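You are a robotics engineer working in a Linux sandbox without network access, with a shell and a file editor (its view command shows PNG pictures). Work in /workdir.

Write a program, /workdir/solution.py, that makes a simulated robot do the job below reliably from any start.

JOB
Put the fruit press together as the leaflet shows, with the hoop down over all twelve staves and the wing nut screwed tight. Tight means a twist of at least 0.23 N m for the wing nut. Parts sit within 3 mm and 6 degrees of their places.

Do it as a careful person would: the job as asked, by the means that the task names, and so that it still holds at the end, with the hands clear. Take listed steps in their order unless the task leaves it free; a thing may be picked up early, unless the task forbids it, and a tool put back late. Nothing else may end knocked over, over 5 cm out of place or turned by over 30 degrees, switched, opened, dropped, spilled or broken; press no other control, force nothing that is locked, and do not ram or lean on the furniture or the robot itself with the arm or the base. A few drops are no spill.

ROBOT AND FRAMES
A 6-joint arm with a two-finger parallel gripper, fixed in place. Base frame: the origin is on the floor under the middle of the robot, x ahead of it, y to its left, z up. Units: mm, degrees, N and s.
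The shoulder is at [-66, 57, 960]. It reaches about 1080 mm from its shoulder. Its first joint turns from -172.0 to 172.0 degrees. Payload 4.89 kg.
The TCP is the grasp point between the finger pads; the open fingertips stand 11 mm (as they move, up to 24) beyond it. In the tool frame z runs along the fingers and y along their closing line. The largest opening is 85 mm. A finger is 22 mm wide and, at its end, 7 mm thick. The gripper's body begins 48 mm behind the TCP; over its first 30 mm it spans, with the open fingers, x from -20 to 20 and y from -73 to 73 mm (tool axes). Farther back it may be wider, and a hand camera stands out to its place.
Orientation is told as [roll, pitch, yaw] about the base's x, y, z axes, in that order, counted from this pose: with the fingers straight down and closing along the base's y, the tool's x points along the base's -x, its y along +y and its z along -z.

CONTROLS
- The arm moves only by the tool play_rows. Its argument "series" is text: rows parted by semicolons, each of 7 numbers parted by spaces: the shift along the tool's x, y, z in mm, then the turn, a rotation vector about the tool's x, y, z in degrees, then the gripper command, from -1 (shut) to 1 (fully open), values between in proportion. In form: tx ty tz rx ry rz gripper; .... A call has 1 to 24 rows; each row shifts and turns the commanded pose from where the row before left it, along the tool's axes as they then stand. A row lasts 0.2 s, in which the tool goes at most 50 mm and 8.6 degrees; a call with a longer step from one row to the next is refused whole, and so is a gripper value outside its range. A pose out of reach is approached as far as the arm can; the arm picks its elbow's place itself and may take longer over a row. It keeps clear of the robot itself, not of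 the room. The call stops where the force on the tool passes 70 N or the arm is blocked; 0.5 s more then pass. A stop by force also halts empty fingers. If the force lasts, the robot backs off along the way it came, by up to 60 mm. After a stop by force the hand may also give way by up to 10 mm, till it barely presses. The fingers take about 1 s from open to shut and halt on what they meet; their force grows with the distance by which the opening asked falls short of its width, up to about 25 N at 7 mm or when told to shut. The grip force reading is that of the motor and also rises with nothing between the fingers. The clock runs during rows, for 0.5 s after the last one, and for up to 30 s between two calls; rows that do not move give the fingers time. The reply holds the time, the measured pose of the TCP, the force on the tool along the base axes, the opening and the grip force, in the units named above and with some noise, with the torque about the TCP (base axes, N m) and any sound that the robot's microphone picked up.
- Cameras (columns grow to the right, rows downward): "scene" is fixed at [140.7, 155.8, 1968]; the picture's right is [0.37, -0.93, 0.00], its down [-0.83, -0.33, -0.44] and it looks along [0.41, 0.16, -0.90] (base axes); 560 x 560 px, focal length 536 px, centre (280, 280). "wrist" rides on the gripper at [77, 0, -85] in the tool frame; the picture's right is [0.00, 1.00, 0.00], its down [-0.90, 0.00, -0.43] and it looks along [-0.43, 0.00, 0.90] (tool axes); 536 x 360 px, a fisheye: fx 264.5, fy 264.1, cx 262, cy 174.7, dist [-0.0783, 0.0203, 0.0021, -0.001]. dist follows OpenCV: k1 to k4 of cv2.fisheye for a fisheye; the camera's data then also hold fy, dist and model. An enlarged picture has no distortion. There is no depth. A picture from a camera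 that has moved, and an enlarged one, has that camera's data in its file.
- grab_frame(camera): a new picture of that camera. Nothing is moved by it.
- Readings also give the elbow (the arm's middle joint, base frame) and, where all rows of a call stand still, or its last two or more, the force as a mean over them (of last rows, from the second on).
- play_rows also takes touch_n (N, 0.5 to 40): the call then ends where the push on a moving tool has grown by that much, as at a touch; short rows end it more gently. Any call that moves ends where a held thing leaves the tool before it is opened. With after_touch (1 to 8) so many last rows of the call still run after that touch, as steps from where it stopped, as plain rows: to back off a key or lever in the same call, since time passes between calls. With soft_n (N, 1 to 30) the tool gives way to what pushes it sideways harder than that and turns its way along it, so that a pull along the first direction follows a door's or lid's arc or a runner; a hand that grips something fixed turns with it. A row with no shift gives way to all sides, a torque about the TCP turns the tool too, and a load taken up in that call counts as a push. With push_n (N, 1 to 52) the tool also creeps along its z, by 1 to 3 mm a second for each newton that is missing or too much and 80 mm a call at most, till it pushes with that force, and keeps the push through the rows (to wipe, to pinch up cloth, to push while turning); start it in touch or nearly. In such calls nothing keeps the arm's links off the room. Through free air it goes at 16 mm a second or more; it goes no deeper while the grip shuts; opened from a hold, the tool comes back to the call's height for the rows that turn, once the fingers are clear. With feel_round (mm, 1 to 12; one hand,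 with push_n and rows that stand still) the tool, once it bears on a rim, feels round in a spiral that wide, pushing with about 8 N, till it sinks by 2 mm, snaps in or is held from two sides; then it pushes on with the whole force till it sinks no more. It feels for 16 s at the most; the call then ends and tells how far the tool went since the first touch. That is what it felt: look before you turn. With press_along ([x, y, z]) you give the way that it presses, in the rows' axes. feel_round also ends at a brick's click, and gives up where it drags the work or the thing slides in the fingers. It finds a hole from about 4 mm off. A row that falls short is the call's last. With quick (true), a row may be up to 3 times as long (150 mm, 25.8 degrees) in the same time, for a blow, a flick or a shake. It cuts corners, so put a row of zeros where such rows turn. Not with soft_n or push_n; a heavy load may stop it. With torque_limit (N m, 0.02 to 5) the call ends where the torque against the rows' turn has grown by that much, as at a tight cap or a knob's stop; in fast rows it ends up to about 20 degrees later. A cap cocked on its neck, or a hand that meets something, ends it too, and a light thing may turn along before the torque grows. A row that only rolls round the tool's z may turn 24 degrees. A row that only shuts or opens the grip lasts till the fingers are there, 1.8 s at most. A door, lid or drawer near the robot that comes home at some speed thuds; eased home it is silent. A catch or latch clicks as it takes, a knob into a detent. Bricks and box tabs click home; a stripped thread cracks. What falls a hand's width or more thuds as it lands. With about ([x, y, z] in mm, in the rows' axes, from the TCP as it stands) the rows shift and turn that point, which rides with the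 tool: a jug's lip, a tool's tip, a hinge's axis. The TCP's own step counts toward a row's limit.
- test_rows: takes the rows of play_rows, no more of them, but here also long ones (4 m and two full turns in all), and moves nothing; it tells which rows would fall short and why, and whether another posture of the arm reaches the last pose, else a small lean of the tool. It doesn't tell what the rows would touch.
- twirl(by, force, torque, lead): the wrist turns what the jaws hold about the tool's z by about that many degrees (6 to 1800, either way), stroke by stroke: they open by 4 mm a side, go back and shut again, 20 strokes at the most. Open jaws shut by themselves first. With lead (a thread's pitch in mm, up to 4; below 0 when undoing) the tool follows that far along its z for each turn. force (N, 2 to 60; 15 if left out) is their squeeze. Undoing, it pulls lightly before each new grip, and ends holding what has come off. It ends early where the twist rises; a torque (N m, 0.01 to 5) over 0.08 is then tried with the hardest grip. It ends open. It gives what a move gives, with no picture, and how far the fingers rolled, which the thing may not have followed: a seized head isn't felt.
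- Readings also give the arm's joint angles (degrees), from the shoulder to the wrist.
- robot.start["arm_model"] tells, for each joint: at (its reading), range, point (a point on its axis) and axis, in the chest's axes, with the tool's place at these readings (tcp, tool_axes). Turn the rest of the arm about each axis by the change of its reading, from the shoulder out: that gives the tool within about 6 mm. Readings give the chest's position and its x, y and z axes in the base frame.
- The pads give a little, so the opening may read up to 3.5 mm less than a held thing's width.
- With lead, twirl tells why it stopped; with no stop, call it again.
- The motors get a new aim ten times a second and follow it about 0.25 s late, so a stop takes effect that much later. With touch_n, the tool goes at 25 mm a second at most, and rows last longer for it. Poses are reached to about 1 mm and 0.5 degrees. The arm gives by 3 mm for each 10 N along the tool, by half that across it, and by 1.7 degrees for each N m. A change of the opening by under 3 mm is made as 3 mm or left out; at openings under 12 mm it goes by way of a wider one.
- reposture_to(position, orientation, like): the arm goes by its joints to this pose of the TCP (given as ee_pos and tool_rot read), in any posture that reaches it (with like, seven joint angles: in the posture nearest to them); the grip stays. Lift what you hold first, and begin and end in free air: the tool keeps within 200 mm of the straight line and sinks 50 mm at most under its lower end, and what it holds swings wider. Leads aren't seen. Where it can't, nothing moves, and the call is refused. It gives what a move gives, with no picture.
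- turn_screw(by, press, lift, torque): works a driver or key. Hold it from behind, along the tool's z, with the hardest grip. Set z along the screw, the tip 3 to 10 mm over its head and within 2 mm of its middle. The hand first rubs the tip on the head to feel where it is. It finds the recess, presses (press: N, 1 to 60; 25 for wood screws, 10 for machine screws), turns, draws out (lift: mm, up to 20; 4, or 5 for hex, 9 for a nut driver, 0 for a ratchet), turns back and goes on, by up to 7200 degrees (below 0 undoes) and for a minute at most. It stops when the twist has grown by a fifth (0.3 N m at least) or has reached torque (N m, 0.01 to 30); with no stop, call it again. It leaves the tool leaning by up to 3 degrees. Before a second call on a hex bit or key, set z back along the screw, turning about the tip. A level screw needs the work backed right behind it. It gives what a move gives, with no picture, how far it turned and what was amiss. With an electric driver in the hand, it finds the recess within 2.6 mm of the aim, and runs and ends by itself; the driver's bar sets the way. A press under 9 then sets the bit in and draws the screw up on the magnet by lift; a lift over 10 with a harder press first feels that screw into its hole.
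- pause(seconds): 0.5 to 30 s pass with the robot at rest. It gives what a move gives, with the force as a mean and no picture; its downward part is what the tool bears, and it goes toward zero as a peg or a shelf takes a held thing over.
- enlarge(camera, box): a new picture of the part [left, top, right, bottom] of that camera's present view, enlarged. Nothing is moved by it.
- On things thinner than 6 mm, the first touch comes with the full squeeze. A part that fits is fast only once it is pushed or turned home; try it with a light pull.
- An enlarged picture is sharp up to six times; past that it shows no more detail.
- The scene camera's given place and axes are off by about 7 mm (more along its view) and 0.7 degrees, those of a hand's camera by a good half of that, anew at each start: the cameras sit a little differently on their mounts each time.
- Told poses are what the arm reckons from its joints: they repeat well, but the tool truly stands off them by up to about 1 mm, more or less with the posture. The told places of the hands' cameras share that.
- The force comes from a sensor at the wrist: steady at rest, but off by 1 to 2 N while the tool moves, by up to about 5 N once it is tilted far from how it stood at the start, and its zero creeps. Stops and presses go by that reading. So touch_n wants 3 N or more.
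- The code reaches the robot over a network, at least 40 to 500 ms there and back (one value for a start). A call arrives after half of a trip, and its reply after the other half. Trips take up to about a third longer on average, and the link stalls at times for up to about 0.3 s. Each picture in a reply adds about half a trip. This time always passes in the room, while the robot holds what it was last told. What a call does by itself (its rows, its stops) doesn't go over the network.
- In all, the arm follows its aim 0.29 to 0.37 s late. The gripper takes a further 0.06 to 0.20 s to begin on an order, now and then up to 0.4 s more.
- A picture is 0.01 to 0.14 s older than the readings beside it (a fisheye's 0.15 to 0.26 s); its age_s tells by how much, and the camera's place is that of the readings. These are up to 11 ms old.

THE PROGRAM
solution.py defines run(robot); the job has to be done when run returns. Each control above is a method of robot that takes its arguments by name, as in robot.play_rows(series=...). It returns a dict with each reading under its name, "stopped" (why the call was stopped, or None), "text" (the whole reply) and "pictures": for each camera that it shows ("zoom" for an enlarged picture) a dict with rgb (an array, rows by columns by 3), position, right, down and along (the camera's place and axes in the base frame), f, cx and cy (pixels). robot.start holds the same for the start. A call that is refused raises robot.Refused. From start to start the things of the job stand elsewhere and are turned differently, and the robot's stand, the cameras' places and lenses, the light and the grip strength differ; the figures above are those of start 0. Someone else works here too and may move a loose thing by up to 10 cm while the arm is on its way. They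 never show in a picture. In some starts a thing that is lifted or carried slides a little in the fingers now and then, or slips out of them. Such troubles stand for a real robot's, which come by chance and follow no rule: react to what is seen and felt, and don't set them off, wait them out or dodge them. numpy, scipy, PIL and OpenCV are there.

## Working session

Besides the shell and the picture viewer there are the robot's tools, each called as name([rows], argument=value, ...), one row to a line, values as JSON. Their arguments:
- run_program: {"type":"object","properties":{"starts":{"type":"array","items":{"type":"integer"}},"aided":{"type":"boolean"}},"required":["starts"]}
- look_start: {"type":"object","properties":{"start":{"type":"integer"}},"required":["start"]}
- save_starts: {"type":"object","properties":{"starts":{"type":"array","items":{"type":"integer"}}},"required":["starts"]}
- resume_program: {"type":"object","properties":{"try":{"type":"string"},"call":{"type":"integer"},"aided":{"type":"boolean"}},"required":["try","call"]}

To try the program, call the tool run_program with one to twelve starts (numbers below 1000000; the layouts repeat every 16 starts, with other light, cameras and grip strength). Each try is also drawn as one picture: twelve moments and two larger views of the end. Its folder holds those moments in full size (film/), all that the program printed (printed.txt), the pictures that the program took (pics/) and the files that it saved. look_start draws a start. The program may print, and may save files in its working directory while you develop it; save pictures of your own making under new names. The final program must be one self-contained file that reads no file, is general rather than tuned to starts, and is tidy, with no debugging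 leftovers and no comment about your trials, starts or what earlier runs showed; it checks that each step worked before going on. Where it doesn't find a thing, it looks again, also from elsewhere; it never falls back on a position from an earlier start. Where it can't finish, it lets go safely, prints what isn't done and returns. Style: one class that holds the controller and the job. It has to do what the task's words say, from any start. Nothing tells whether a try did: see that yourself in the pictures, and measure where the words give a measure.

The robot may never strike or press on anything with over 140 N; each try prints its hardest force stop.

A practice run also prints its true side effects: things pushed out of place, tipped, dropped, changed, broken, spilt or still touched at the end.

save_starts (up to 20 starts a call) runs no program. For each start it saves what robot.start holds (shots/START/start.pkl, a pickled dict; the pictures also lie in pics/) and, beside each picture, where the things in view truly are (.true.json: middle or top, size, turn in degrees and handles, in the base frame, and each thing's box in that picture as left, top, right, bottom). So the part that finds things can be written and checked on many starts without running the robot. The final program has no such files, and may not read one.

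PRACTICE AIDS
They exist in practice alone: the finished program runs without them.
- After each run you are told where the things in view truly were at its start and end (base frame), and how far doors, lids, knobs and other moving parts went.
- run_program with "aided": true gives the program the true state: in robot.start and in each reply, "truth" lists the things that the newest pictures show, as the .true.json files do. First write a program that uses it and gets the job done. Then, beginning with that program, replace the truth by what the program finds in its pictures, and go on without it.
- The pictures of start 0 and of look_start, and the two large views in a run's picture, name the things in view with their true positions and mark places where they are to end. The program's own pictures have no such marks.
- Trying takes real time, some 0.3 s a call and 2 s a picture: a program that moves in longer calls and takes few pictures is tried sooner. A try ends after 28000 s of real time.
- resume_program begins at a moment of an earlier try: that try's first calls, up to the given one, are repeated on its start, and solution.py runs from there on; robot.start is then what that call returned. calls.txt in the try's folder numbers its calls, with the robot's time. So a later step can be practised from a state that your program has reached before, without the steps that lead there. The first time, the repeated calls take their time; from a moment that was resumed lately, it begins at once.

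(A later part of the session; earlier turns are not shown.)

```bash
cd /workdir/runs; for s in 101 105 111 112 113 114 115 119; do echo "=== $s"; grep -nE "TEXT|lower.*False|travel =|retake|put_back|refind|= None|= False|SHORT|REACH|END|Stopped|Traceback" 022_start$s/printed.txt | grep -v "spin(\|twist(" | cut -c1-200 | head -50; done
```

```text
=== 101
8:#18 find_pan() = None
10:#39 take_stock([view6,view7,view8,view9,view10,view11,..],{'strainer': None, 'ram': None, 'stave': None, 'hoop': None,) = None
23:    #53 measure_held() = None s[0.58,0.30,0.09] moved<0.8,-0.7,-0.3 y0.0 l0.2>[ 0.1 -0.2 -0. ] w22.0
28:  #58 release(24) = None
42:    #74 measure_held() = None s[0.52,0.19,0.16,0.18,0.10] moved<2.0,-1.6,-0.3 y0.0 l0.7>[-0.7  0.3 -0. ] w40.0
48:  #80 release(42) = None
62:    #96 measure_held() = None s[0.77,0.67,0.48,0.41,0.37] moved<-0.6,-0.6,-0.6 y0.2 l0.3>[0.1 0.3 0.2] w10.0
67:  #101 release(10) = None
81:    #117 measure_held() = None s[0.65,0.54,0.41,0.33,0.32] moved<-0.2,-0.0,0.2 y0.3 l0.1>[0.1 0.1 0.3] w10.0
86:  #122 release(10) = None
100:    #138 measure_held() = None s[0.77,0.62,0.42,0.37,0.35] moved<0.3,-0.3,0.2 y0.1 l0.3>[ 0.3 -0.2  0.1] w10.0
105:  #143 release(10) = None
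119:    #159 measure_held() = None s[0.75,0.61,0.47,0.38,0.37] moved<0.2,-0.4,0.2 y0.4 l0.2>[ 0.  -0.2  0.4] w10.0
124:  #164 release(10) = None
138:    #181 measure_held() = None s[0.68,0.66,0.41,0.37,0.36] moved<1.2,0.9,-1.4 y0.3 l0.8>[ 0.3 -0.7  0.3] w10.0
143:  #186 release(10) = None
157:    #203 measure_held() = None s[0.71,0.59,0.45,0.40,0.36] moved<-0.4,1.1,-0.5 y0.3 l0.2>[0.  0.2 0.3] w10.0
162:  #208 release(10) = None
176:    #224 measure_held() = None s[0.75,0.58,0.46,0.39,0.35] moved<0.1,0.6,0.2 y0.5 l0.0>[-0.  -0.   0.5] w10.0
181:  #229 release(10) = None
195:    #245 measure_held() = None s[0.54,0.74,0.76,0.43,0.36] moved<2.1,1.1,-11.5 y0.4 l1.3>[-0.  -1.3  0.4] w10.0
200:  #250 release(10) = None
214:    #266 measure_held() = None s[0.71,0.56,0.43,0.39,0.34] moved<-0.1,0.6,0.1 y0.4 l0.2>[0.2 0.  0.4] w10.0
219:  #271 release(10) = None
233:    #287 measure_held() = None s[0.79,0.58,0.42,0.40,0.38] moved<0.6,0.2,0.4 y0.4 l0.4>[ 0.1 -0.4  0.4] w10.0
238:  #292 release(10) = None
252:    #309 measure_held() = None s[0.45,0.41,0.40,0.27,0.27] moved<-0.1,0.1,-0.5 y0.2 l0.2>[0.2 0.  0.2] w10.0
257:  #314 release(10) = None
271:    #331 measure_held() = None s[0.74,0.61,0.41,0.35,0.35] moved<-0.3,-0.8,0.4 y0.3 l0.2>[0.1 0.1 0.3] w10.0
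276:  #336 release(10) = None
290:    #352 measure_held() = None s[0.60,0.59,0.57] moved<-0.7,0.9,-3.1 y0.0 l1.7>[ 1.7 -0.1  0. ] w5.6
295:  #357 release(5) = None
310:    #373 measure_held() = None s[0.83,0.82,0.22] moved<0.3,-0.4,-0.2 y0.0 l0.1>[ 0.  -0.1  0. ] w52.0
315:  #378 release(54) = None
330:    #394 measure_held() = None s[0.83,0.83,0.19] moved<0.4,0.2,0.0 y0.0 l0.1>[-0.1  0.1 -0. ] w54.0
335:  #399 release(54) = None
350:    #417 measure_held() = None s[0.82,0.82,0.18] moved<1.3,-0.0,-0.3 y-0.0 l0.0>[0. 0. 0.] w53.2
355:  #422 release(54) = None
369:    #438 measure_held() = None s[0.82,0.80,0.25] moved<-0.2,0.6,0.2 y0.0 l0.4>[-0.1  0.4 -0. ] w38.0
374:  #443 release(40) = None
388:    #459 measure_held() = None s[0.61,0.58,0.23] moved<0.4,1.3,-0.4 y0.1 l0.2>[-0.2 -0.1  0.1] w28.1
393:  #464 release(28) = None
437:  #505 release(44) = None
465:  #531 release(44) = None
488:  #553 release(44) = None
492:#556 tighten(wing nut,<406.1,246.1,1107.4 y-150.9 l0.0>) = None
495:#557 withdraw() = None
496:END real 1738.801932811737 sim 1051.9 calls 557 pics 116 min j1 -38.9
=== 105
8:#18 find_pan() = None
10:#39 take_stock([view6,view7,view8,view9,view10,view11,..],{'strainer': None, 'ram': None, 'stave': None, 'hoop': None,) = None
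23:    #52 measure_held() = None s[0.73,0.41,0.12] moved<0.2,0.2,-0.2 y0.0 l0.1>[-0.1  0.   0. ] w23.9
28:  #57 release(24) = None
42:    #73 measure_held() = None s[0.81,0.28,0.26,0.29,0.17] moved<2.1,-1.0,0.3 y-0.0 l0.6>[-0.  -0.6 -0. ] w39.9
47:  #78 release(42) = None
61:    #94 measure_held() = None s[0.80,0.66,0.45,0.35,0.36] moved<-0.0,0.3,0.6 y-0.0 l0.1>[-0.1  0.  -0. ] w9.9
66:  #99 release(10) = None
80:    #115 measure_held() = None s[0.67,0.48,0.32,0.29,0.29] moved<-0.8,-0.6,2.1 y-0.4 l0.5>[-0.2  0.5 -0.4] w9.9
83:    #118 lower(stave 2,-150.00,[0,0]) = False gap19.4
85:    #121 measure_held() = None s[0.71,0.59,0.36,0.27,0.21] moved<0.8,0.5,-2.0 y0.4 l0.5>[ 0.1 -0.5  0.4] w9.9
90:  #126 release(10) = None
104:    #142 measure_held() = None s[0.73,0.45,0.36,0.27,0.20] moved<0.6,-1.0,0.2 y0.2 l0.4>[ 0.3 -0.3  0.2] w9.9
107:    #145 lower(stave 3,-120.00,[0,0]) = False gap18.4
109:    #148 measure_held() = None s[0.64,0.40,0.35,0.29,0.25] moved<-0.1,-0.9,-0.1 y-0.2 l0.4>[-0.4  0.1 -0.2] w9.9
114:  #153 release(10) = None
128:    #169 measure_held() = None s[0.72,0.52,0.43,0.32,0.31] moved<0.2,-0.6,0.0 y-0.3 l0.1>[ 0.1 -0.1 -0.3] w9.9
133:  #174 release(10) = None
147:    #191 measure_held() = None s[0.65,0.36,0.36,0.25,0.23] moved<1.0,-1.1,0.5 y0.1 l0.6>[-0.  -0.6  0.1] w9.9
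152:  #196 release(10) = None
166:    #213 measure_held() = None s[0.78,0.53,0.36,0.30,0.28] moved<0.8,-0.6,0.4 y0.1 l0.5>[ 0.3 -0.5  0.1] w9.9
169:    #216 lower(stave 6,150.00,[0,0]) = False gap17.3
171:    #219 measure_held() = None s[0.77,0.59,0.37,0.32,0.27] moved<-0.2,-0.1,0.5 y0.0 l0.1>[-0.   0.1  0. ] w9.9
174:    #222 lower(stave 6,150.00,[0,0]) = False gap17.9
176:    #225 measure_held() = None s[0.77,0.63,0.37,0.30,0.30] moved<0.1,0.2,-0.3 y-0.0 l0.1>[ 0. -0. -0.] w9.9
179:    #228 lower(stave 6,150.00,[1,0]) = False gap17.7
181:    #231 measure_held() = None s[0.80,0.52,0.34,0.32,0.26] moved<-1.0,-0.3,0.4 y0.0 l0.6>[-0.1  0.6  0. ] w9.9
186:  #236 release(10) = None
200:    #252 measure_held() = None s[0.82,0.65,0.44,0.39,0.33] moved<0.4,-0.5,0.4 y-0.0 l0.4>[-0.4 -0.2 -0. ] w9.9
203:    #255 lower(stave 7,180.00,[0,0]) = False gap17.6
205:    #258 measure_held() = None s[0.81,0.56,0.41,0.35,0.35] moved<-0.5,0.2,0.3 y0.0 l0.3>[0.1 0.3 0. ] w9.9
208:    #261 lower(stave 7,180.00,[0,0]) = False gap17.9
210:    #264 measure_held() = None s[0.84,0.69,0.41,0.31,0.29] moved<-0.2,0.4,-0.6 y-0.0 l0.2>[ 0.1  0.1 -0. ] w9.9
213:    #267 lower(stave 7,180.00,[1,0]) = False gap20.0
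215:    #270 measure_held() = None s[0.81,0.62,0.39,0.37,0.29] moved<0.5,-0.4,0.4 y0.0 l0.3>[-0.1 -0.3  0. ] w9.9
220:  #275 release(10) = None
234:    #291 measure_held() = None s[0.73,0.59,0.45,0.39,0.34] moved<0.6,-0.9,0.6 y-0.4 l0.5>[-0.2 -0.4 -0.4] w9.9
239:  #296 release(10) = None
253:    #312 measure_held() = None s[0.78,0.57,0.39,0.34,0.32] moved<0.7,-0.5,0.5 y0.1 l0.4>[ 0.1 -0.4  0.1] w9.9
258:  #317 release(10) = None
272:    #333 measure_held() = None s[0.73,0.50,0.38,0.34,0.29] moved<0.3,0.4,0.1 y-0.1 l0.2>[-0.1 -0.2 -0.1] w9.9
277:  #338 release(10) = None
291:    #355 measure_held() = None s[0.66,0.48,0.41,0.35,0.32] moved<1.4,-0.4,1.0 y-0.2 l0.8>[ 0.1 -0.8 -0.2] w9.9
296:  #360 release(10) = None
310:    #377 measure_held() = None s[0.72,0.46,0.39,0.34,0.30] moved<1.5,-0.6,1.4 y0.1 l0.9>[-0.  -0.9  0.1] w9.9
313:    #380 lower(stave 12,150.00,[0,0]) = False gap18.1
315:    #383 measure_held() = None s[0.77,0.50,0.41,0.32,0.24] moved<-0.2,-0.1,0.2 y0.0 l0.2>[0.1 0.1 0. ] w9.9
320:  #388 release(10) = None
334:    #404 measure_held() = None s[0.68,0.67,0.66] moved<-0.8,-0.3,-1.8 y-0.0 l0.9>[0.9 0.2 0. ] w5.7
339:  #409 release(5) = None
=== 111
8:#18 find_pan() = None
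10:#39 take_stock([view6,view7,view8,view9,view10,view11,..],{'strainer': None, 'ram': None, 'stave': None, 'hoop': None,) = None
22:    #53 measure_held() = None s[0.70,0.29,0.08] moved<1.7,-0.7,-0.3 y0.0 l0.7>[ 0.5 -0.4  0. ] w22.4
28:  #59 release(24) = None
42:    #75 measure_held() = None s[0.79,0.80,0.22,0.23,0.18] moved<2.2,-1.0,-0.3 y-0.0 l0.3>[-0.2 -0.2  0. ] w42.0
47:  #80 release(42) = None
61:    #96 measure_held() = None s[0.85,0.71,0.49,0.39,0.28] moved<-1.2,-0.2,-0.8 y0.0 l0.6>[-0.1  0.6  0. ] w10.0
66:  #101 release(10) = None
80:    #117 measure_held() = None s[0.51,0.40,0.31,0.30,0.24] moved<-0.8,1.9,-0.8 y-0.2 l0.5>[ 0.2  0.4 -0.2] w10.0
85:  #122 release(10) = None
99:    #138 measure_held() = None s[0.83,0.81,0.42,0.32,0.29] moved<0.3,1.7,-2.5 y-0.2 l0.2>[ 0.1 -0.2 -0.2] w10.0
104:  #143 release(10) = None
118:    #159 measure_held() = None s[0.87,0.85,0.56,0.34,0.28] moved<0.4,1.4,-1.1 y-0.1 l0.3>[ 0.1 -0.3 -0.1] w10.0
123:  #164 release(10) = None
137:    #181 measure_held() = None s[0.57,0.55,0.37,0.27,0.23] moved<-1.8,0.2,-0.9 y-0.1 l1.1>[-0.2  1.1 -0.1] w10.0
140:    #184 lower(stave 5,120.00,[0,0]) = False gap16.4
142:    #187 measure_held() = None s[0.62,0.62,0.37,0.27,0.21] moved<0.4,0.6,0.1 y0.0 l0.4>[ 0.4 -0.2  0. ] w10.0
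145:    #190 lower(stave 5,120.00,[0,0]) = False gap16.5
147:    #193 measure_held() = None s[0.62,0.54,0.35,0.27,0.22] moved<0.1,0.0,0.1 y0.0 l0.1>[ 0.  -0.1  0. ] w10.0
152:  #198 release(10) = None
166:    #215 measure_held() = None s[0.60,0.52,0.30,0.27,0.23] moved<-2.0,0.9,-0.9 y-0.1 l1.1>[ 0.   1.1 -0.1] w10.0
169:    #218 lower(stave 6,150.00,[0,0]) = False gap16.8
171:    #221 measure_held() = None s[0.72,0.70,0.35,0.30,0.25] moved<0.6,1.1,-0.2 y-0.1 l0.5>[ 0.4 -0.3 -0.1] w10.0
176:  #226 release(10) = None
190:    #242 measure_held() = None s[0.83,0.81,0.52,0.37,0.28] moved<-1.1,1.1,-0.7 y-0.1 l0.6>[ 0.1  0.6 -0.1] w10.0
195:  #247 release(10) = None
209:    #263 measure_held() = None s[0.70,0.61,0.37,0.24,0.21] moved<-0.9,1.6,-0.5 y-0.2 l0.5>[-0.1  0.5 -0.2] w10.0
214:  #268 release(10) = None
228:    #284 measure_held() = None s[0.64,0.51,0.28,0.22,0.23] moved<-0.1,2.2,-0.4 y-0.2 l0.2>[ 0.2  0.  -0.2] w10.0
231:    #287 lower(stave 9,240.00,[0,0]) = False gap17.2
233:    #290 measure_held() = None s[0.67,0.53,0.29,0.24,0.21] moved<0.4,-0.1,0.3 y0.0 l0.2>[ 0.  -0.2  0. ] w10.0
236:    #293 lower(stave 9,240.00,[0,0]) = False gap17.6
238:    #296 measure_held() = None s[0.77,0.77,0.33,0.32,0.27] moved<0.9,0.6,-3.4 y-0.0 l0.5>[ 0.1 -0.5 -0. ] w10.0
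241:    #299 lower(stave 9,240.00,[1,0]) = False gap17.0
243:    #302 measure_held() = None s[0.78,0.76,0.38,0.35,0.25] moved<-0.1,-0.2,0.4 y-0.0 l0.1>[-0.1 -0.1 -0. ] w10.0
248:  #307 release(10) = None
262:    #323 measure_held() = None s[0.83,0.64,0.53,0.41,0.27] moved<-0.2,1.0,-0.2 y-0.2 l0.2>[-0.2  0.1 -0.2] w10.0
267:  #328 release(10) = None
281:    #345 measure_held() = None s[0.61,0.64,0.39,0.27,0.21] moved<-1.6,-0.1,-1.5 y0.0 l1.0>[0. 1. 0.] w10.0
286:  #350 release(10) = None
300:    #367 measure_held() = None s[0.77,0.67,0.37,0.26,0.24] moved<-1.4,-0.4,-0.8 y0.0 l0.8>[-0.1  0.8  0. ] w10.0
303:    #370 lower(stave 12,150.00,[0,0]) = False gap16.1
305:    #373 measure_held() = None s[0.73,0.62,0.33,0.26,0.23] moved<1.6,-0.0,0.1 y0.0 l0.9>[ 0.1 -0.9  0. ] w10.0
308:    #376 lower(stave 12,150.00,[0,0]) = False gap16.9
310:    #379 measure_held() = None s[0.74,0.73,0.33,0.27,0.21] moved<0.8,0.2,-0.3 y-0.0 l0.4>[ 0.  -0.4 -0. ] w10.0
315:  #384 release(10) = None
325:  #393 pick(hoop) = False
328:        #402 take_stock([view102,view103],{'hoop': None}) = None
330:      #402 review(hoop<524.0,-122.6,909.3 y-0.0 l0.0>s0.68) = None
339:    #415 measure_held() = None s[0.68,0.67,0.47] moved<-2.2,1.4,-2.9 y0.0 l0.7>[ 0.7 -0.3 -0. ] w5.6
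=== 112
8:#18 find_pan() = None
10:#39 take_stock([view6,view7,view8,view9,view10,view11,..],{'strainer': None, 'ram': None, 'stave': None, 'hoop': None,) = None
22:    #52 measure_held() = None s[0.78,0.44,0.11] moved<-0.5,-0.1,-0.0 y0.0 l0.1>[ 0.  -0.1  0. ] w23.5
27:  #57 release(24) = None
41:    #73 measure_held() = None s[0.81,0.36,0.24,0.23,0.18] moved<0.5,-1.2,0.2 y-0.0 l0.3>[-0.1 -0.3  0. ] w40.0
46:  #78 release(42) = None
60:    #94 measure_held() = None s[0.80,0.66,0.42,0.29,0.26] moved<0.5,0.3,0.5 y0.0 l0.4>[ 0.3 -0.3  0. ] w10.1
65:  #99 release(10) = None
79:    #115 measure_held() = None s[0.76,0.65,0.38,0.28,0.22] moved<0.3,0.7,-0.4 y-0.1 l0.2>[-0.1 -0.2 -0.1] w10.1
82:    #118 lower(stave 2,-150.00,[0,0]) = False gap17.1
84:    #121 measure_held() = None s[0.75,0.60,0.36,0.28,0.21] moved<0.1,0.2,-0.2 y-0.0 l0.1>[ 0.1 -0.  -0. ] w10.1
87:    #124 lower(stave 2,-150.00,[0,0]) = False gap17.5
89:    #127 measure_held() = None s[0.73,0.64,0.36,0.27,0.26] moved<0.2,0.1,0.1 y-0.0 l0.1>[ 0.  -0.1 -0. ] w10.1
92:    #130 lower(stave 2,-150.00,[1,0]) = False gap20.1
94:    #133 measure_held() = None s[0.69,0.56,0.37,0.27,0.24] moved<-0.1,0.4,0.0 y0.2 l0.2>[0.2 0.1 0.2] w10.1
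99:  #138 release(10) = None
113:    #154 measure_held() = None s[0.81,0.57,0.38,0.31,0.26] moved<0.5,0.3,-0.4 y-0.0 l0.3>[-0.1 -0.3 -0. ] w10.1
116:    #157 lower(stave 3,-120.00,[0,0]) = False gap17.4
118:    #160 measure_held() = None s[0.82,0.66,0.41,0.32,0.26] moved<0.0,0.0,0.2 y0.0 l0.1>[0.1 0.  0. ] w10.1
121:    #163 lower(stave 3,-120.00,[0,0]) = False gap17.5
123:    #166 measure_held() = None s[0.84,0.83,0.41,0.33,0.27] moved<-0.2,-0.3,-0.6 y0.0 l0.1>[-0.   0.1  0. ] w10.1
128:  #171 release(10) = None
142:    #187 measure_held() = None s[0.61,0.48,0.30,0.22,0.16] moved<0.5,-0.4,-0.2 y0.5 l0.5>[ 0.4 -0.3  0.5] w10.1
145:    #190 lower(stave 4,-90.00,[0,0]) = False gap17.1
147:    #193 measure_held() = None s[0.66,0.54,0.34,0.24,0.20] moved<-0.0,-0.6,0.0 y0.2 l0.2>[-0.2  0.   0.2] w10.1
150:    #196 lower(stave 4,-90.00,[0,0]) = False gap16.8
152:    #199 measure_held() = None s[0.66,0.52,0.35,0.24,0.23] moved<0.2,0.2,0.2 y-0.5 l0.1>[ 0.  -0.1 -0.5] w10.1
155:    #202 lower(stave 4,-90.00,[1,0]) = False gap16.8
157:    #205 measure_held() = None s[0.70,0.53,0.30,0.21,0.19] moved<-0.8,-0.3,-0.1 y-0.0 l0.4>[-0.2  0.4 -0. ] w10.1
160:    #208 lower(stave 4,-90.00,[-1,0]) = False gap16.9
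162:    #211 measure_held() = None s[0.61,0.41,0.28,0.20,0.17] moved<-0.0,0.3,0.2 y0.5 l0.1>[0.1 0.  0.5] w10.1
167:  #216 release(10) = None
181:    #233 measure_held() = None s[0.77,0.66,0.39,0.31,0.26] moved<0.3,0.6,-0.1 y0.1 l0.4>[ 0.4 -0.2  0.1] w10.1
186:  #238 release(10) = None
200:    #255 measure_held() = None s[0.83,0.70,0.41,0.29,0.25] moved<0.8,1.4,0.2 y-0.1 l0.5>[ 0.1 -0.5 -0.1] w10.1
205:  #260 release(10) = None
219:    #276 measure_held() = None s[0.68,0.51,0.35,0.25,0.18] moved<0.5,-0.1,0.4 y0.6 l0.6>[ 0.4 -0.3  0.6] w10.1
224:  #281 release(10) = None
238:    #297 measure_held() = None s[0.77,0.61,0.30,0.29,0.18] moved<0.6,-0.6,-0.3 y0.1 l0.5>[ 0.3 -0.4  0.1] w10.1
243:  #302 release(10) = None
257:    #318 measure_held() = None s[0.78,0.67,0.39,0.23,0.23] moved<0.8,-0.0,0.3 y0.0 l0.5>[ 0.2 -0.4  0. ] w10.1
262:  #323 release(10) = None
276:    #339 measure_held() = None s[0.84,0.66,0.40,0.28,0.26] moved<-0.2,0.0,0.0 y-0.0 l0.1>[-0.1  0.1 -0. ] w10.1
281:  #344 release(10) = None
295:    #361 measure_held() = None s[0.71,0.59,0.33,0.27,0.24] moved<0.9,0.8,-0.1 y-0.0 l0.6>[ 0.3 -0.5 -0. ] w10.1
300:  #366 release(10) = None
314:    #383 measure_held() = None s[0.81,0.65,0.41,0.33,0.26] moved<0.7,1.1,0.2 y-0.1 l0.4>[ 0.  -0.4 -0.1] w10.1
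317:    #386 lower(stave 12,150.00,[0,0]) = False gap18.0
319:    #389 measure_held() = None s[0.83,0.64,0.43,0.32,0.27] moved<-0.1,0.1,-0.2 y0.0 l0.1>[0.1 0.  0. ] w10.1
322:    #392 lower(stave 12,150.00,[0,0]) = False gap17.6
=== 113
8:#18 find_pan() = None
10:#39 take_stock([view6,view7,view8,view9,view10,view11,..],{'strainer': None, 'ram': None, 'stave': None, 'hoop': None,) = None
23:    #53 measure_held() = None s[0.67,0.67,0.16] moved<1.0,0.3,-0.8 y0.0 l0.5>[-0.4  0.3  0. ] w22.0
28:  #58 release(24) = None
38:      TEXT ['stopped in row 5: the held thing left the tool; the commanded pose is now the measured one']
43:  #81 locate(ram) = None
46:      #102 take_stock([view23,view24,view25,view26,view27,view28,..],[ram]) = None
56:    #115 measure_held() = None s[0.78,0.78,0.22,0.23,0.20] moved<1.5,0.9,-0.1 y0.0 l0.3>[ 0.1 -0.3 -0. ] w42.0
61:  #120 release(42) = None
75:    #136 measure_held() = None s[0.83,0.67,0.39,0.31,0.27] moved<-0.2,0.9,-0.2 y0.1 l0.1>[0.  0.1 0.1] w10.0
80:  #141 release(10) = None
94:    #157 measure_held() = None s[0.83,0.64,0.38,0.31,0.21] moved<0.1,0.3,-0.2 y-0.0 l0.1>[ 0.1 -0.1 -0. ] w10.0
99:  #162 release(10) = None
113:    #178 measure_held() = None s[0.84,0.67,0.40,0.33,0.27] moved<0.0,0.4,-0.0 y-0.1 l0.0>[-0.   0.  -0.1] w10.0
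118:  #183 release(10) = None
132:    #201 measure_held() = None s[0.48,0.32,0.27,0.24,0.19] moved<-2.1,1.4,4.8 y0.1 l1.3>[0.5 1.2 0.1] w10.0
138:  #207 release(10) = None
152:    #224 measure_held() = None s[0.72,0.65,0.32,0.23,0.18] moved<-0.5,0.6,-0.6 y-0.0 l0.4>[ 0.2  0.3 -0. ] w10.0
157:  #229 release(10) = None
171:    #246 measure_held() = None s[0.76,0.62,0.37,0.32,0.25] moved<0.0,0.7,-0.4 y-0.1 l0.1>[-0.1 -0.  -0.1] w10.0
176:  #251 release(10) = None
190:    #267 measure_held() = None s[0.83,0.65,0.34,0.25,0.15] moved<-0.3,1.1,-0.5 y-0.2 l0.2>[-0.2  0.2 -0.2] w10.0
195:  #272 release(10) = None
209:    #288 measure_held() = None s[0.87,0.68,0.40,0.30,0.28] moved<0.3,0.4,-0.8 y-0.0 l0.3>[ 0.2 -0.2 -0. ] w10.0
214:  #293 release(10) = None
228:    #309 measure_held() = None s[0.73,0.72,0.39,0.38,0.26] moved<0.5,1.0,-3.3 y-0.0 l0.6>[ 0.4 -0.4 -0.1] w10.0
233:  #314 release(10) = None
247:    #330 measure_held() = None s[0.72,0.58,0.37,0.28,0.25] moved<0.4,0.7,0.2 y-0.1 l0.3>[-0.1 -0.2 -0.1] w10.0
250:    #333 lower(stave 10,270.00,[0,0]) = False gap17.0
252:    #336 measure_held() = None s[0.75,0.56,0.40,0.33,0.27] moved<-0.1,-0.1,0.0 y0.0 l0.1>[0.  0.1 0. ] w10.0
257:  #341 release(10) = None
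271:    #358 measure_held() = None s[0.65,0.58,0.33,0.28,0.23] moved<0.0,2.1,-0.4 y-0.2 l0.4>[ 0.4 -0.  -0.2] w10.0
276:  #363 release(10) = None
283:      #387 take_stock([view92,view93,view94,view95,view96,view97,..],[stave]) = None
293:    #401 measure_held() = None s[0.52,0.40,0.27,0.20,0.21] moved<-0.3,3.0,-0.0 y-0.2 l0.5>[ 0.5  0.2 -0.2] w10.0
298:  #406 release(10) = None
308:  #415 pick(hoop) = False
311:        #424 take_stock([view107,view108],{'hoop': None}) = None
313:      #424 review(hoop<672.5,-70.6,908.9 y-0.0 l0.0>s0.68) = None
322:    #437 measure_held() = None s[0.64,0.64,0.63] moved<-0.2,0.2,-2.2 y-0.0 l0.2>[ 0.2  0.1 -0. ] w5.6
327:  #442 release(5) = None
342:    #458 measure_held() = None s[0.85,0.85,0.27] moved<-0.6,0.5,-0.2 y0.0 l0.1>[-0.1  0.1  0. ] w52.0
347:  #463 release(54) = None
362:    #479 measure_held() = None s[0.73,0.72,0.19] moved<-1.1,0.6,-0.5 y-0.0 l0.2>[0.1 0.2 0. ] w52.0
367:  #484 release(54) = None
382:    #500 measure_held() = None s[0.85,0.85,0.25] moved<-0.4,-0.6,-0.2 y0.0 l0.1>[ 0.1 -0.  -0. ] w53.2
387:  #505 release(54) = None
402:    #521 measure_held() = None s[0.82,0.81,0.27] moved<-0.5,0.2,0.3 y-0.0 l0.1>[0.  0.1 0. ] w38.0
407:  #526 release(40) = None
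421:    #542 measure_held() = None s[0.58,0.54,0.11] moved<1.5,-0.2,-0.6 y-8.8 l0.4>[-0.4 -0.1 -8.8] w26.8
=== 114
8:#18 find_pan() = None
10:#39 take_stock([view6,view7,view8,view9,view10,view11,..],{'strainer': None, 'ram': None, 'stave': None, 'hoop': None,) = None
22:    #52 measure_held() = None s[0.72,0.42,0.07] moved<1.3,0.3,0.1 y0.0 l0.6>[ 0.  -0.6  0. ] w22.0
27:  #57 release(24) = None
41:    #73 measure_held() = None s[0.77,0.77,0.35,0.24,0.22] moved<1.6,-0.5,-5.5 y0.0 l2.0>[ 0. -2.  0.] w40.0
46:  #78 release(42) = None
60:    #94 measure_held() = None s[0.87,0.75,0.57,0.34,0.29] moved<-0.3,0.1,0.1 y-0.0 l0.2>[ 0.   0.2 -0. ] w9.9
65:  #99 release(10) = None
79:    #115 measure_held() = None s[0.64,0.52,0.38,0.22,0.14] moved<-0.2,2.0,0.0 y-0.2 l0.1>[ 0.1  0.1 -0.2] w9.9
84:  #120 release(10) = None
98:    #136 measure_held() = None s[0.94,0.77,0.44,0.31,0.30] moved<0.2,-0.2,-0.1 y0.0 l0.1>[-0.1 -0.1  0. ] w9.9
101:    #139 lower(stave 3,-120.00,[0,0]) = False gap16.7
103:    #142 measure_held() = None s[0.94,0.75,0.44,0.31,0.30] moved<0.4,0.2,0.1 y-0.0 l0.3>[ 0.1 -0.2 -0. ] w9.9
108:  #147 release(10) = None
122:    #163 measure_held() = None s[0.79,0.66,0.38,0.25,0.27] moved<-0.2,0.2,0.2 y-0.1 l0.3>[-0.3  0.1 -0.1] w9.9
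125:    #166 lower(stave 4,-90.00,[0,0]) = False gap17.4
127:    #169 measure_held() = None s[0.81,0.68,0.54,0.31,0.28] moved<-0.5,0.3,-0.2 y0.0 l0.4>[0.3 0.3 0. ] w9.9
132:  #174 release(10) = None
146:    #191 measure_held() = None s[0.77,0.62,0.32,0.24,0.23] moved<-1.0,-0.1,-0.5 y-0.0 l0.6>[-0.1  0.5 -0. ] w9.9
151:  #196 release(10) = None
164:      TEXT ['heard: thud', 'stopped in row 22: the held thing left the tool; the commanded pose is now the measured one']
169:  #221 locate(stave 6) = None
179:    #235 measure_held() = None s[0.88,0.72,0.46,0.36,0.27] moved<-0.2,0.4,-0.2 y-0.1 l0.1>[-0.1  0.1 -0.1] w9.9
184:  #240 release(10) = None
198:    #256 measure_held() = None s[0.77,0.61,0.53,0.31,0.23] moved<-0.3,0.1,0.3 y-0.0 l0.1>[ 0.   0.1 -0. ] w9.9
203:  #261 release(10) = None
217:    #277 measure_held() = None s[0.80,0.57,0.39,0.27,0.25] moved<-0.1,0.7,-0.0 y-0.1 l0.2>[-0.2  0.  -0.1] w9.9
222:  #282 release(10) = None
236:    #298 measure_held() = None s[0.94,0.51,0.48,0.28,0.26] moved<0.3,-0.0,0.3 y-0.0 l0.2>[-0.2 -0.2 -0. ] w9.9
241:  #303 release(10) = None
255:    #319 measure_held() = None s[0.78,0.66,0.45,0.35,0.30] moved<-0.0,-0.2,-0.3 y0.0 l0.1>[0.1 0.  0. ] w9.9
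260:  #324 release(10) = None
274:    #341 measure_held() = None s[0.67,0.56,0.37,0.30,0.25] moved<-1.1,0.3,0.1 y-0.0 l0.6>[ 0.2  0.6 -0. ] w9.9
279:  #346 release(10) = None
286:      #370 take_stock([view87,view88,view89,view90,view91,view92,..],[stave]) = None
289:      #391 take_stock([view94,view95,view96,view97,view98,view99,..],[stave]) = None
292:      #412 take_stock([view101,view102,view103,view104,view105,view106,..],[stave]) = None
295:      #433 take_stock([view108,view109,view110,view111,view112,view113,..],[stave]) = None
298:        #442 take_stock([view116,view117],{'stave': None}) = None
300:      #442 review(stave<317.4,414.3,899.3 y86.4 l0.0>s0.33) = None
301:Stopped: no stave was found. Not done: stave 12, hoop, block 1, block 2, block 3, washer, wing nut, tightening the wing nut.
302:#443 withdraw() = None
303:END real 1036.56520819664 sim 828.2 calls 443 pics 118 min j1 -48.1
=== 115
8:#18 find_pan() = None
10:#39 take_stock([view6,view7,view8,view9,view10,view11,..],{'strainer': None, 'ram': None, 'stave': None, 'hoop': None,) = None
17:      SHORT would fall short: row 6, 7, 8 (row 6: the arm would meet the robot's body; short by 4.0 mm and 11.0 degrees; a
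18:      SHORT would fall short: row 6, 7, 8 (row 6: the arm would meet the robot's body; short by 20.0 mm and 7.0 degrees; a
19:      SHORT would fall short: row 6, 7, 8 (row 6: the arm would meet the robot's body; short by 28.0 mm and 5.0 degrees; a
20:    #48 travel = 1
27:    #56 measure_held() = None s[0.67,0.32,0.08] moved<-0.0,0.1,0.4 y-0.0 l0.2>[-0.1 -0.2  0. ] w23.8
32:  #61 release(24) = None
46:    #77 measure_held() = None s[0.76,0.27,0.24,0.26,0.20] moved<-0.4,0.8,-0.2 y0.0 l0.2>[ 0.2 -0.1 -0. ] w41.0
51:  #82 release(42) = None
65:    #98 measure_held() = None s[0.87,0.74,0.53,0.43,0.41] moved<0.2,0.1,-0.0 y-0.5 l0.2>[ 0.2 -0.1 -0.5] w10.1
70:  #103 release(10) = None
84:    #119 measure_held() = None s[0.69,0.49,0.42,0.30,0.28] moved<0.5,0.5,0.6 y-0.1 l0.3>[ 0.2 -0.3 -0.1] w10.1
89:  #124 release(10) = None
103:    #140 measure_held() = None s[0.85,0.66,0.45,0.34,0.34] moved<0.4,1.0,0.1 y-0.1 l0.3>[ 0.  -0.2 -0.1] w10.1
108:  #145 release(10) = None
122:    #161 measure_held() = None s[0.77,0.61,0.45,0.38,0.36] moved<-1.2,-0.0,-0.0 y-0.4 l0.7>[ 0.1  0.7 -0.4] w10.1
127:  #166 release(10) = None
141:    #183 measure_held() = None s[0.65,0.55,0.40,0.33,0.31] moved<0.1,0.9,-0.2 y-0.4 l0.1>[ 0.1 -0.1 -0.4] w10.1
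144:    #186 lower(stave 5,120.00,[0,0]) = False gap17.2
146:    #189 measure_held() = None s[0.64,0.52,0.41,0.32,0.27] moved<-0.2,-0.1,-0.1 y-0.0 l0.1>[ 0.   0.1 -0. ] w10.1
151:  #194 release(10) = None
165:    #211 measure_held() = None s[0.69,0.59,0.41,0.37,0.30] moved<-0.1,1.0,0.0 y-0.0 l0.4>[ 0.4  0.1 -0. ] w10.1
170:  #216 release(10) = None
184:    #232 measure_held() = None s[0.77,0.62,0.44,0.38,0.34] moved<0.1,0.2,-0.1 y-0.5 l0.5>[ 0.5 -0.1 -0.5] w10.1
189:  #237 release(10) = None
203:    #253 measure_held() = None s[0.71,0.61,0.43,0.30,0.26] moved<-0.1,0.9,0.2 y-0.2 l0.1>[ 0.1  0.  -0.2] w10.1
208:  #258 release(10) = None
222:    #274 measure_held() = None s[0.70,0.49,0.48,0.41,0.34] moved<-0.1,0.8,0.5 y-0.2 l0.2>[ 0.2  0.  -0.2] w10.1
225:    #277 lower(stave 9,240.00,[0,0]) = False gap17.0
227:    #280 measure_held() = None s[0.74,0.52,0.46,0.40,0.36] moved<-0.4,-0.5,0.2 y0.1 l0.2>[-0.1  0.2  0.1] w10.1
230:    #283 lower(stave 9,240.00,[0,0]) = False gap17.4
232:    #286 measure_held() = None s[0.73,0.65,0.49,0.37,0.37] moved<-0.2,0.3,-0.4 y-0.1 l0.2>[ 0.2  0.1 -0.1] w10.1
235:    #289 lower(stave 9,240.00,[1,0]) = False gap18.3
237:    #292 measure_held() = None s[0.81,0.59,0.49,0.39,0.36] moved<0.3,0.2,0.4 y-0.0 l0.2>[ 0.1 -0.1 -0. ] w10.1
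240:    #295 lower(stave 9,240.00,[-1,0]) = False gap17.3
242:    #298 measure_held() = None s[0.73,0.53,0.47,0.36,0.38] moved<0.0,-0.3,0.1 y-0.0 l0.2>[-0.2 -0.  -0. ] w10.1
245:    #301 lower(stave 9,240.00,[0,1]) = False gap17.2
247:    #304 measure_held() = None s[0.76,0.53,0.45,0.38,0.37] moved<0.7,-0.2,0.1 y0.2 l0.4>[-0.1 -0.4  0.2] w10.1
252:  #309 release(10) = None
266:    #325 measure_held() = None s[0.69,0.69,0.31,0.27,0.30] moved<-0.4,-0.6,-1.1 y0.1 l0.4>[0.2 0.4 0.1] w10.1
269:    #328 lower(stave 10,270.00,[0,0]) = False gap17.9
271:    #331 measure_held() = None s[0.73,0.63,0.36,0.29,0.29] moved<0.1,-0.0,0.2 y-0.3 l0.2>[-0.1 -0.2 -0.3] w10.1
276:  #336 release(10) = None
290:    #353 measure_held() = None s[0.63,0.53,0.36,0.33,0.30] moved<0.0,0.6,0.8 y-0.3 l0.4>[ 0.4  0.  -0.3] w10.1
295:  #358 release(10) = None
309:    #375 measure_held() = None s[0.73,0.62,0.37,0.33,0.27] moved<0.1,1.4,-0.1 y-0.2 l0.3>[ 0.3 -0.1 -0.2] w10.1
314:  #380 release(10) = None
328:    #396 measure_held() = None s[0.59,0.59,0.53] moved<-1.3,-0.1,-2.1 y-0.0 l1.2>[1.1 0.4 0. ] w5.8
333:  #401 release(5) = None
=== 119
8:#18 find_pan() = None
10:#39 take_stock([view6,view7,view8,view9,view10,view11,..],{'strainer': None, 'ram': None, 'stave': None, 'hoop': None,) = None
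22:    #55 measure_held() = None s[0.73,0.37,0.13] moved<0.2,-0.6,-0.2 y0.0 l0.5>[ 0.2 -0.5  0. ] w22.4
27:  #60 release(24) = None
41:    #76 measure_held() = None s[0.84,0.32,0.29,0.29,0.20] moved<-0.6,-0.0,-0.0 y-0.0 l0.2>[-0.2 -0.1  0. ] w40.0
47:  #82 release(42) = None
61:    #98 measure_held() = None s[0.85,0.70,0.55,0.38,0.32] moved<-0.4,1.5,-0.4 y-0.2 l0.2>[ 0.1  0.2 -0.2] w9.9
66:  #103 release(10) = None
80:    #119 measure_held() = None s[0.69,0.57,0.39,0.30,0.25] moved<0.3,0.7,0.0 y-0.1 l0.2>[ 0.1 -0.2 -0.1] w9.9
85:  #124 release(10) = None
99:    #140 measure_held() = None s[0.89,0.69,0.46,0.33,0.30] moved<0.6,0.9,0.2 y-0.1 l0.4>[ 0.1 -0.4 -0.1] w9.9
104:  #145 release(10) = None
118:    #161 measure_held() = None s[0.68,0.27,0.33,0.25,0.18] moved<0.4,0.7,0.3 y-0.1 l0.3>[-0.1 -0.2 -0.1] w9.9
123:  #166 release(10) = None
137:    #183 measure_held() = None s[0.78,0.66,0.37,0.29,0.25] moved<-0.5,0.6,-0.4 y-0.1 l0.3>[ 0.   0.3 -0.1] w9.9
142:  #188 release(10) = None
156:    #204 measure_held() = None s[0.81,0.63,0.44,0.42,0.35] moved<-0.3,0.5,-0.3 y-0.6 l0.2>[-0.2  0.1 -0.6] w9.9
161:  #209 release(10) = None
175:    #225 measure_held() = None s[0.70,0.64,0.40,0.28,0.20] moved<-0.1,1.0,0.1 y-0.5 l0.1>[-0.1  0.  -0.5] w9.9
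178:    #228 lower(stave 7,180.00,[0,0]) = False gap18.1
180:    #231 measure_held() = None s[0.78,0.63,0.38,0.35,0.27] moved<-0.1,0.3,-0.4 y0.4 l0.2>[0.2 0.  0.4] w9.9
183:    #234 lower(stave 7,180.00,[0,0]) = False gap17.3
185:    #237 measure_held() = None s[0.79,0.62,0.40,0.28,0.20] moved<-0.3,0.4,0.1 y-0.0 l0.1>[ 0.   0.1 -0. ] w9.9
188:    #240 lower(stave 7,180.00,[1,0]) = False gap17.0
190:    #243 measure_held() = None s[0.78,0.68,0.47,0.27,0.24] moved<0.4,0.1,0.4 y0.0 l0.2>[ 0.1 -0.2  0. ] w9.9
195:  #248 release(10) = None
209:    #264 measure_held() = None s[0.79,0.56,0.39,0.29,0.35] moved<0.3,0.6,0.2 y-0.1 l0.2>[-0.  -0.2 -0.1] w9.9
214:  #269 release(10) = None
228:    #285 measure_held() = None s[0.76,0.62,0.37,0.30,0.28] moved<0.3,0.5,0.1 y-0.1 l0.2>[ 0.  -0.2 -0.1] w9.9
233:  #290 release(10) = None
247:    #306 measure_held() = None s[0.74,0.58,0.41,0.37,0.33] moved<-0.0,0.5,-0.3 y-0.7 l0.1>[-0.1 -0.  -0.7] w9.9
252:  #311 release(10) = None
266:    #328 measure_held() = None s[0.74,0.59,0.41,0.29,0.24] moved<-0.1,1.9,-0.4 y-0.2 l0.4>[ 0.4  0.  -0.2] w9.9
271:  #333 release(10) = None
285:    #349 measure_held() = None s[0.81,0.64,0.41,0.26,0.24] moved<-0.4,1.0,-0.3 y-0.1 l0.2>[ 0.   0.2 -0.1] w9.9
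288:    #352 lower(stave 12,150.00,[0,0]) = False gap17.0
290:    #355 measure_held() = None s[0.78,0.63,0.40,0.31,0.23] moved<0.2,0.5,0.0 y-0.0 l0.1>[ 0.1 -0.1 -0. ] w9.9
293:    #358 lower(stave 12,150.00,[0,0]) = False gap16.7
295:    #361 measure_held() = None s[0.80,0.59,0.41,0.30,0.25] moved<0.2,0.0,0.0 y0.0 l0.1>[ 0.  -0.1  0. ] w9.9
298:    #364 lower(stave 12,150.00,[1,0]) = False gap18.5
300:    #367 measure_held() = None s[0.78,0.62,0.38,0.30,0.25] moved<-0.1,0.1,-0.1 y0.0 l0.1>[0.1 0.1 0. ] w9.9
305:  #372 release(10) = None
319:    #388 measure_held() = None s[0.63,0.62,0.43] moved<-2.3,1.8,-1.7 y0.0 l0.5>[ 0.5 -0.1  0. ] w5.6
324:  #393 release(5) = None
339:    #409 measure_held() = None s[0.87,0.18,0.22] moved<-2.8,0.9,0.1 y0.0 l0.3>[-0.2  0.2  0. ] w53.6
344:  #414 release(54) = None
359:    #430 measure_held() = None s[0.85,0.84,0.19] moved<-1.4,-0.1,-0.1 y0.0 l0.1>[-0.1  0.1  0. ] w53.1
364:  #435 release(54) = None
379:    #451 measure_held() = None s[0.85,0.85,0.19] moved<0.3,0.7,-0.2 y-0.0 l0.1>[0.  0.1 0. ] w54.1
384:  #456 release(54) = None
```

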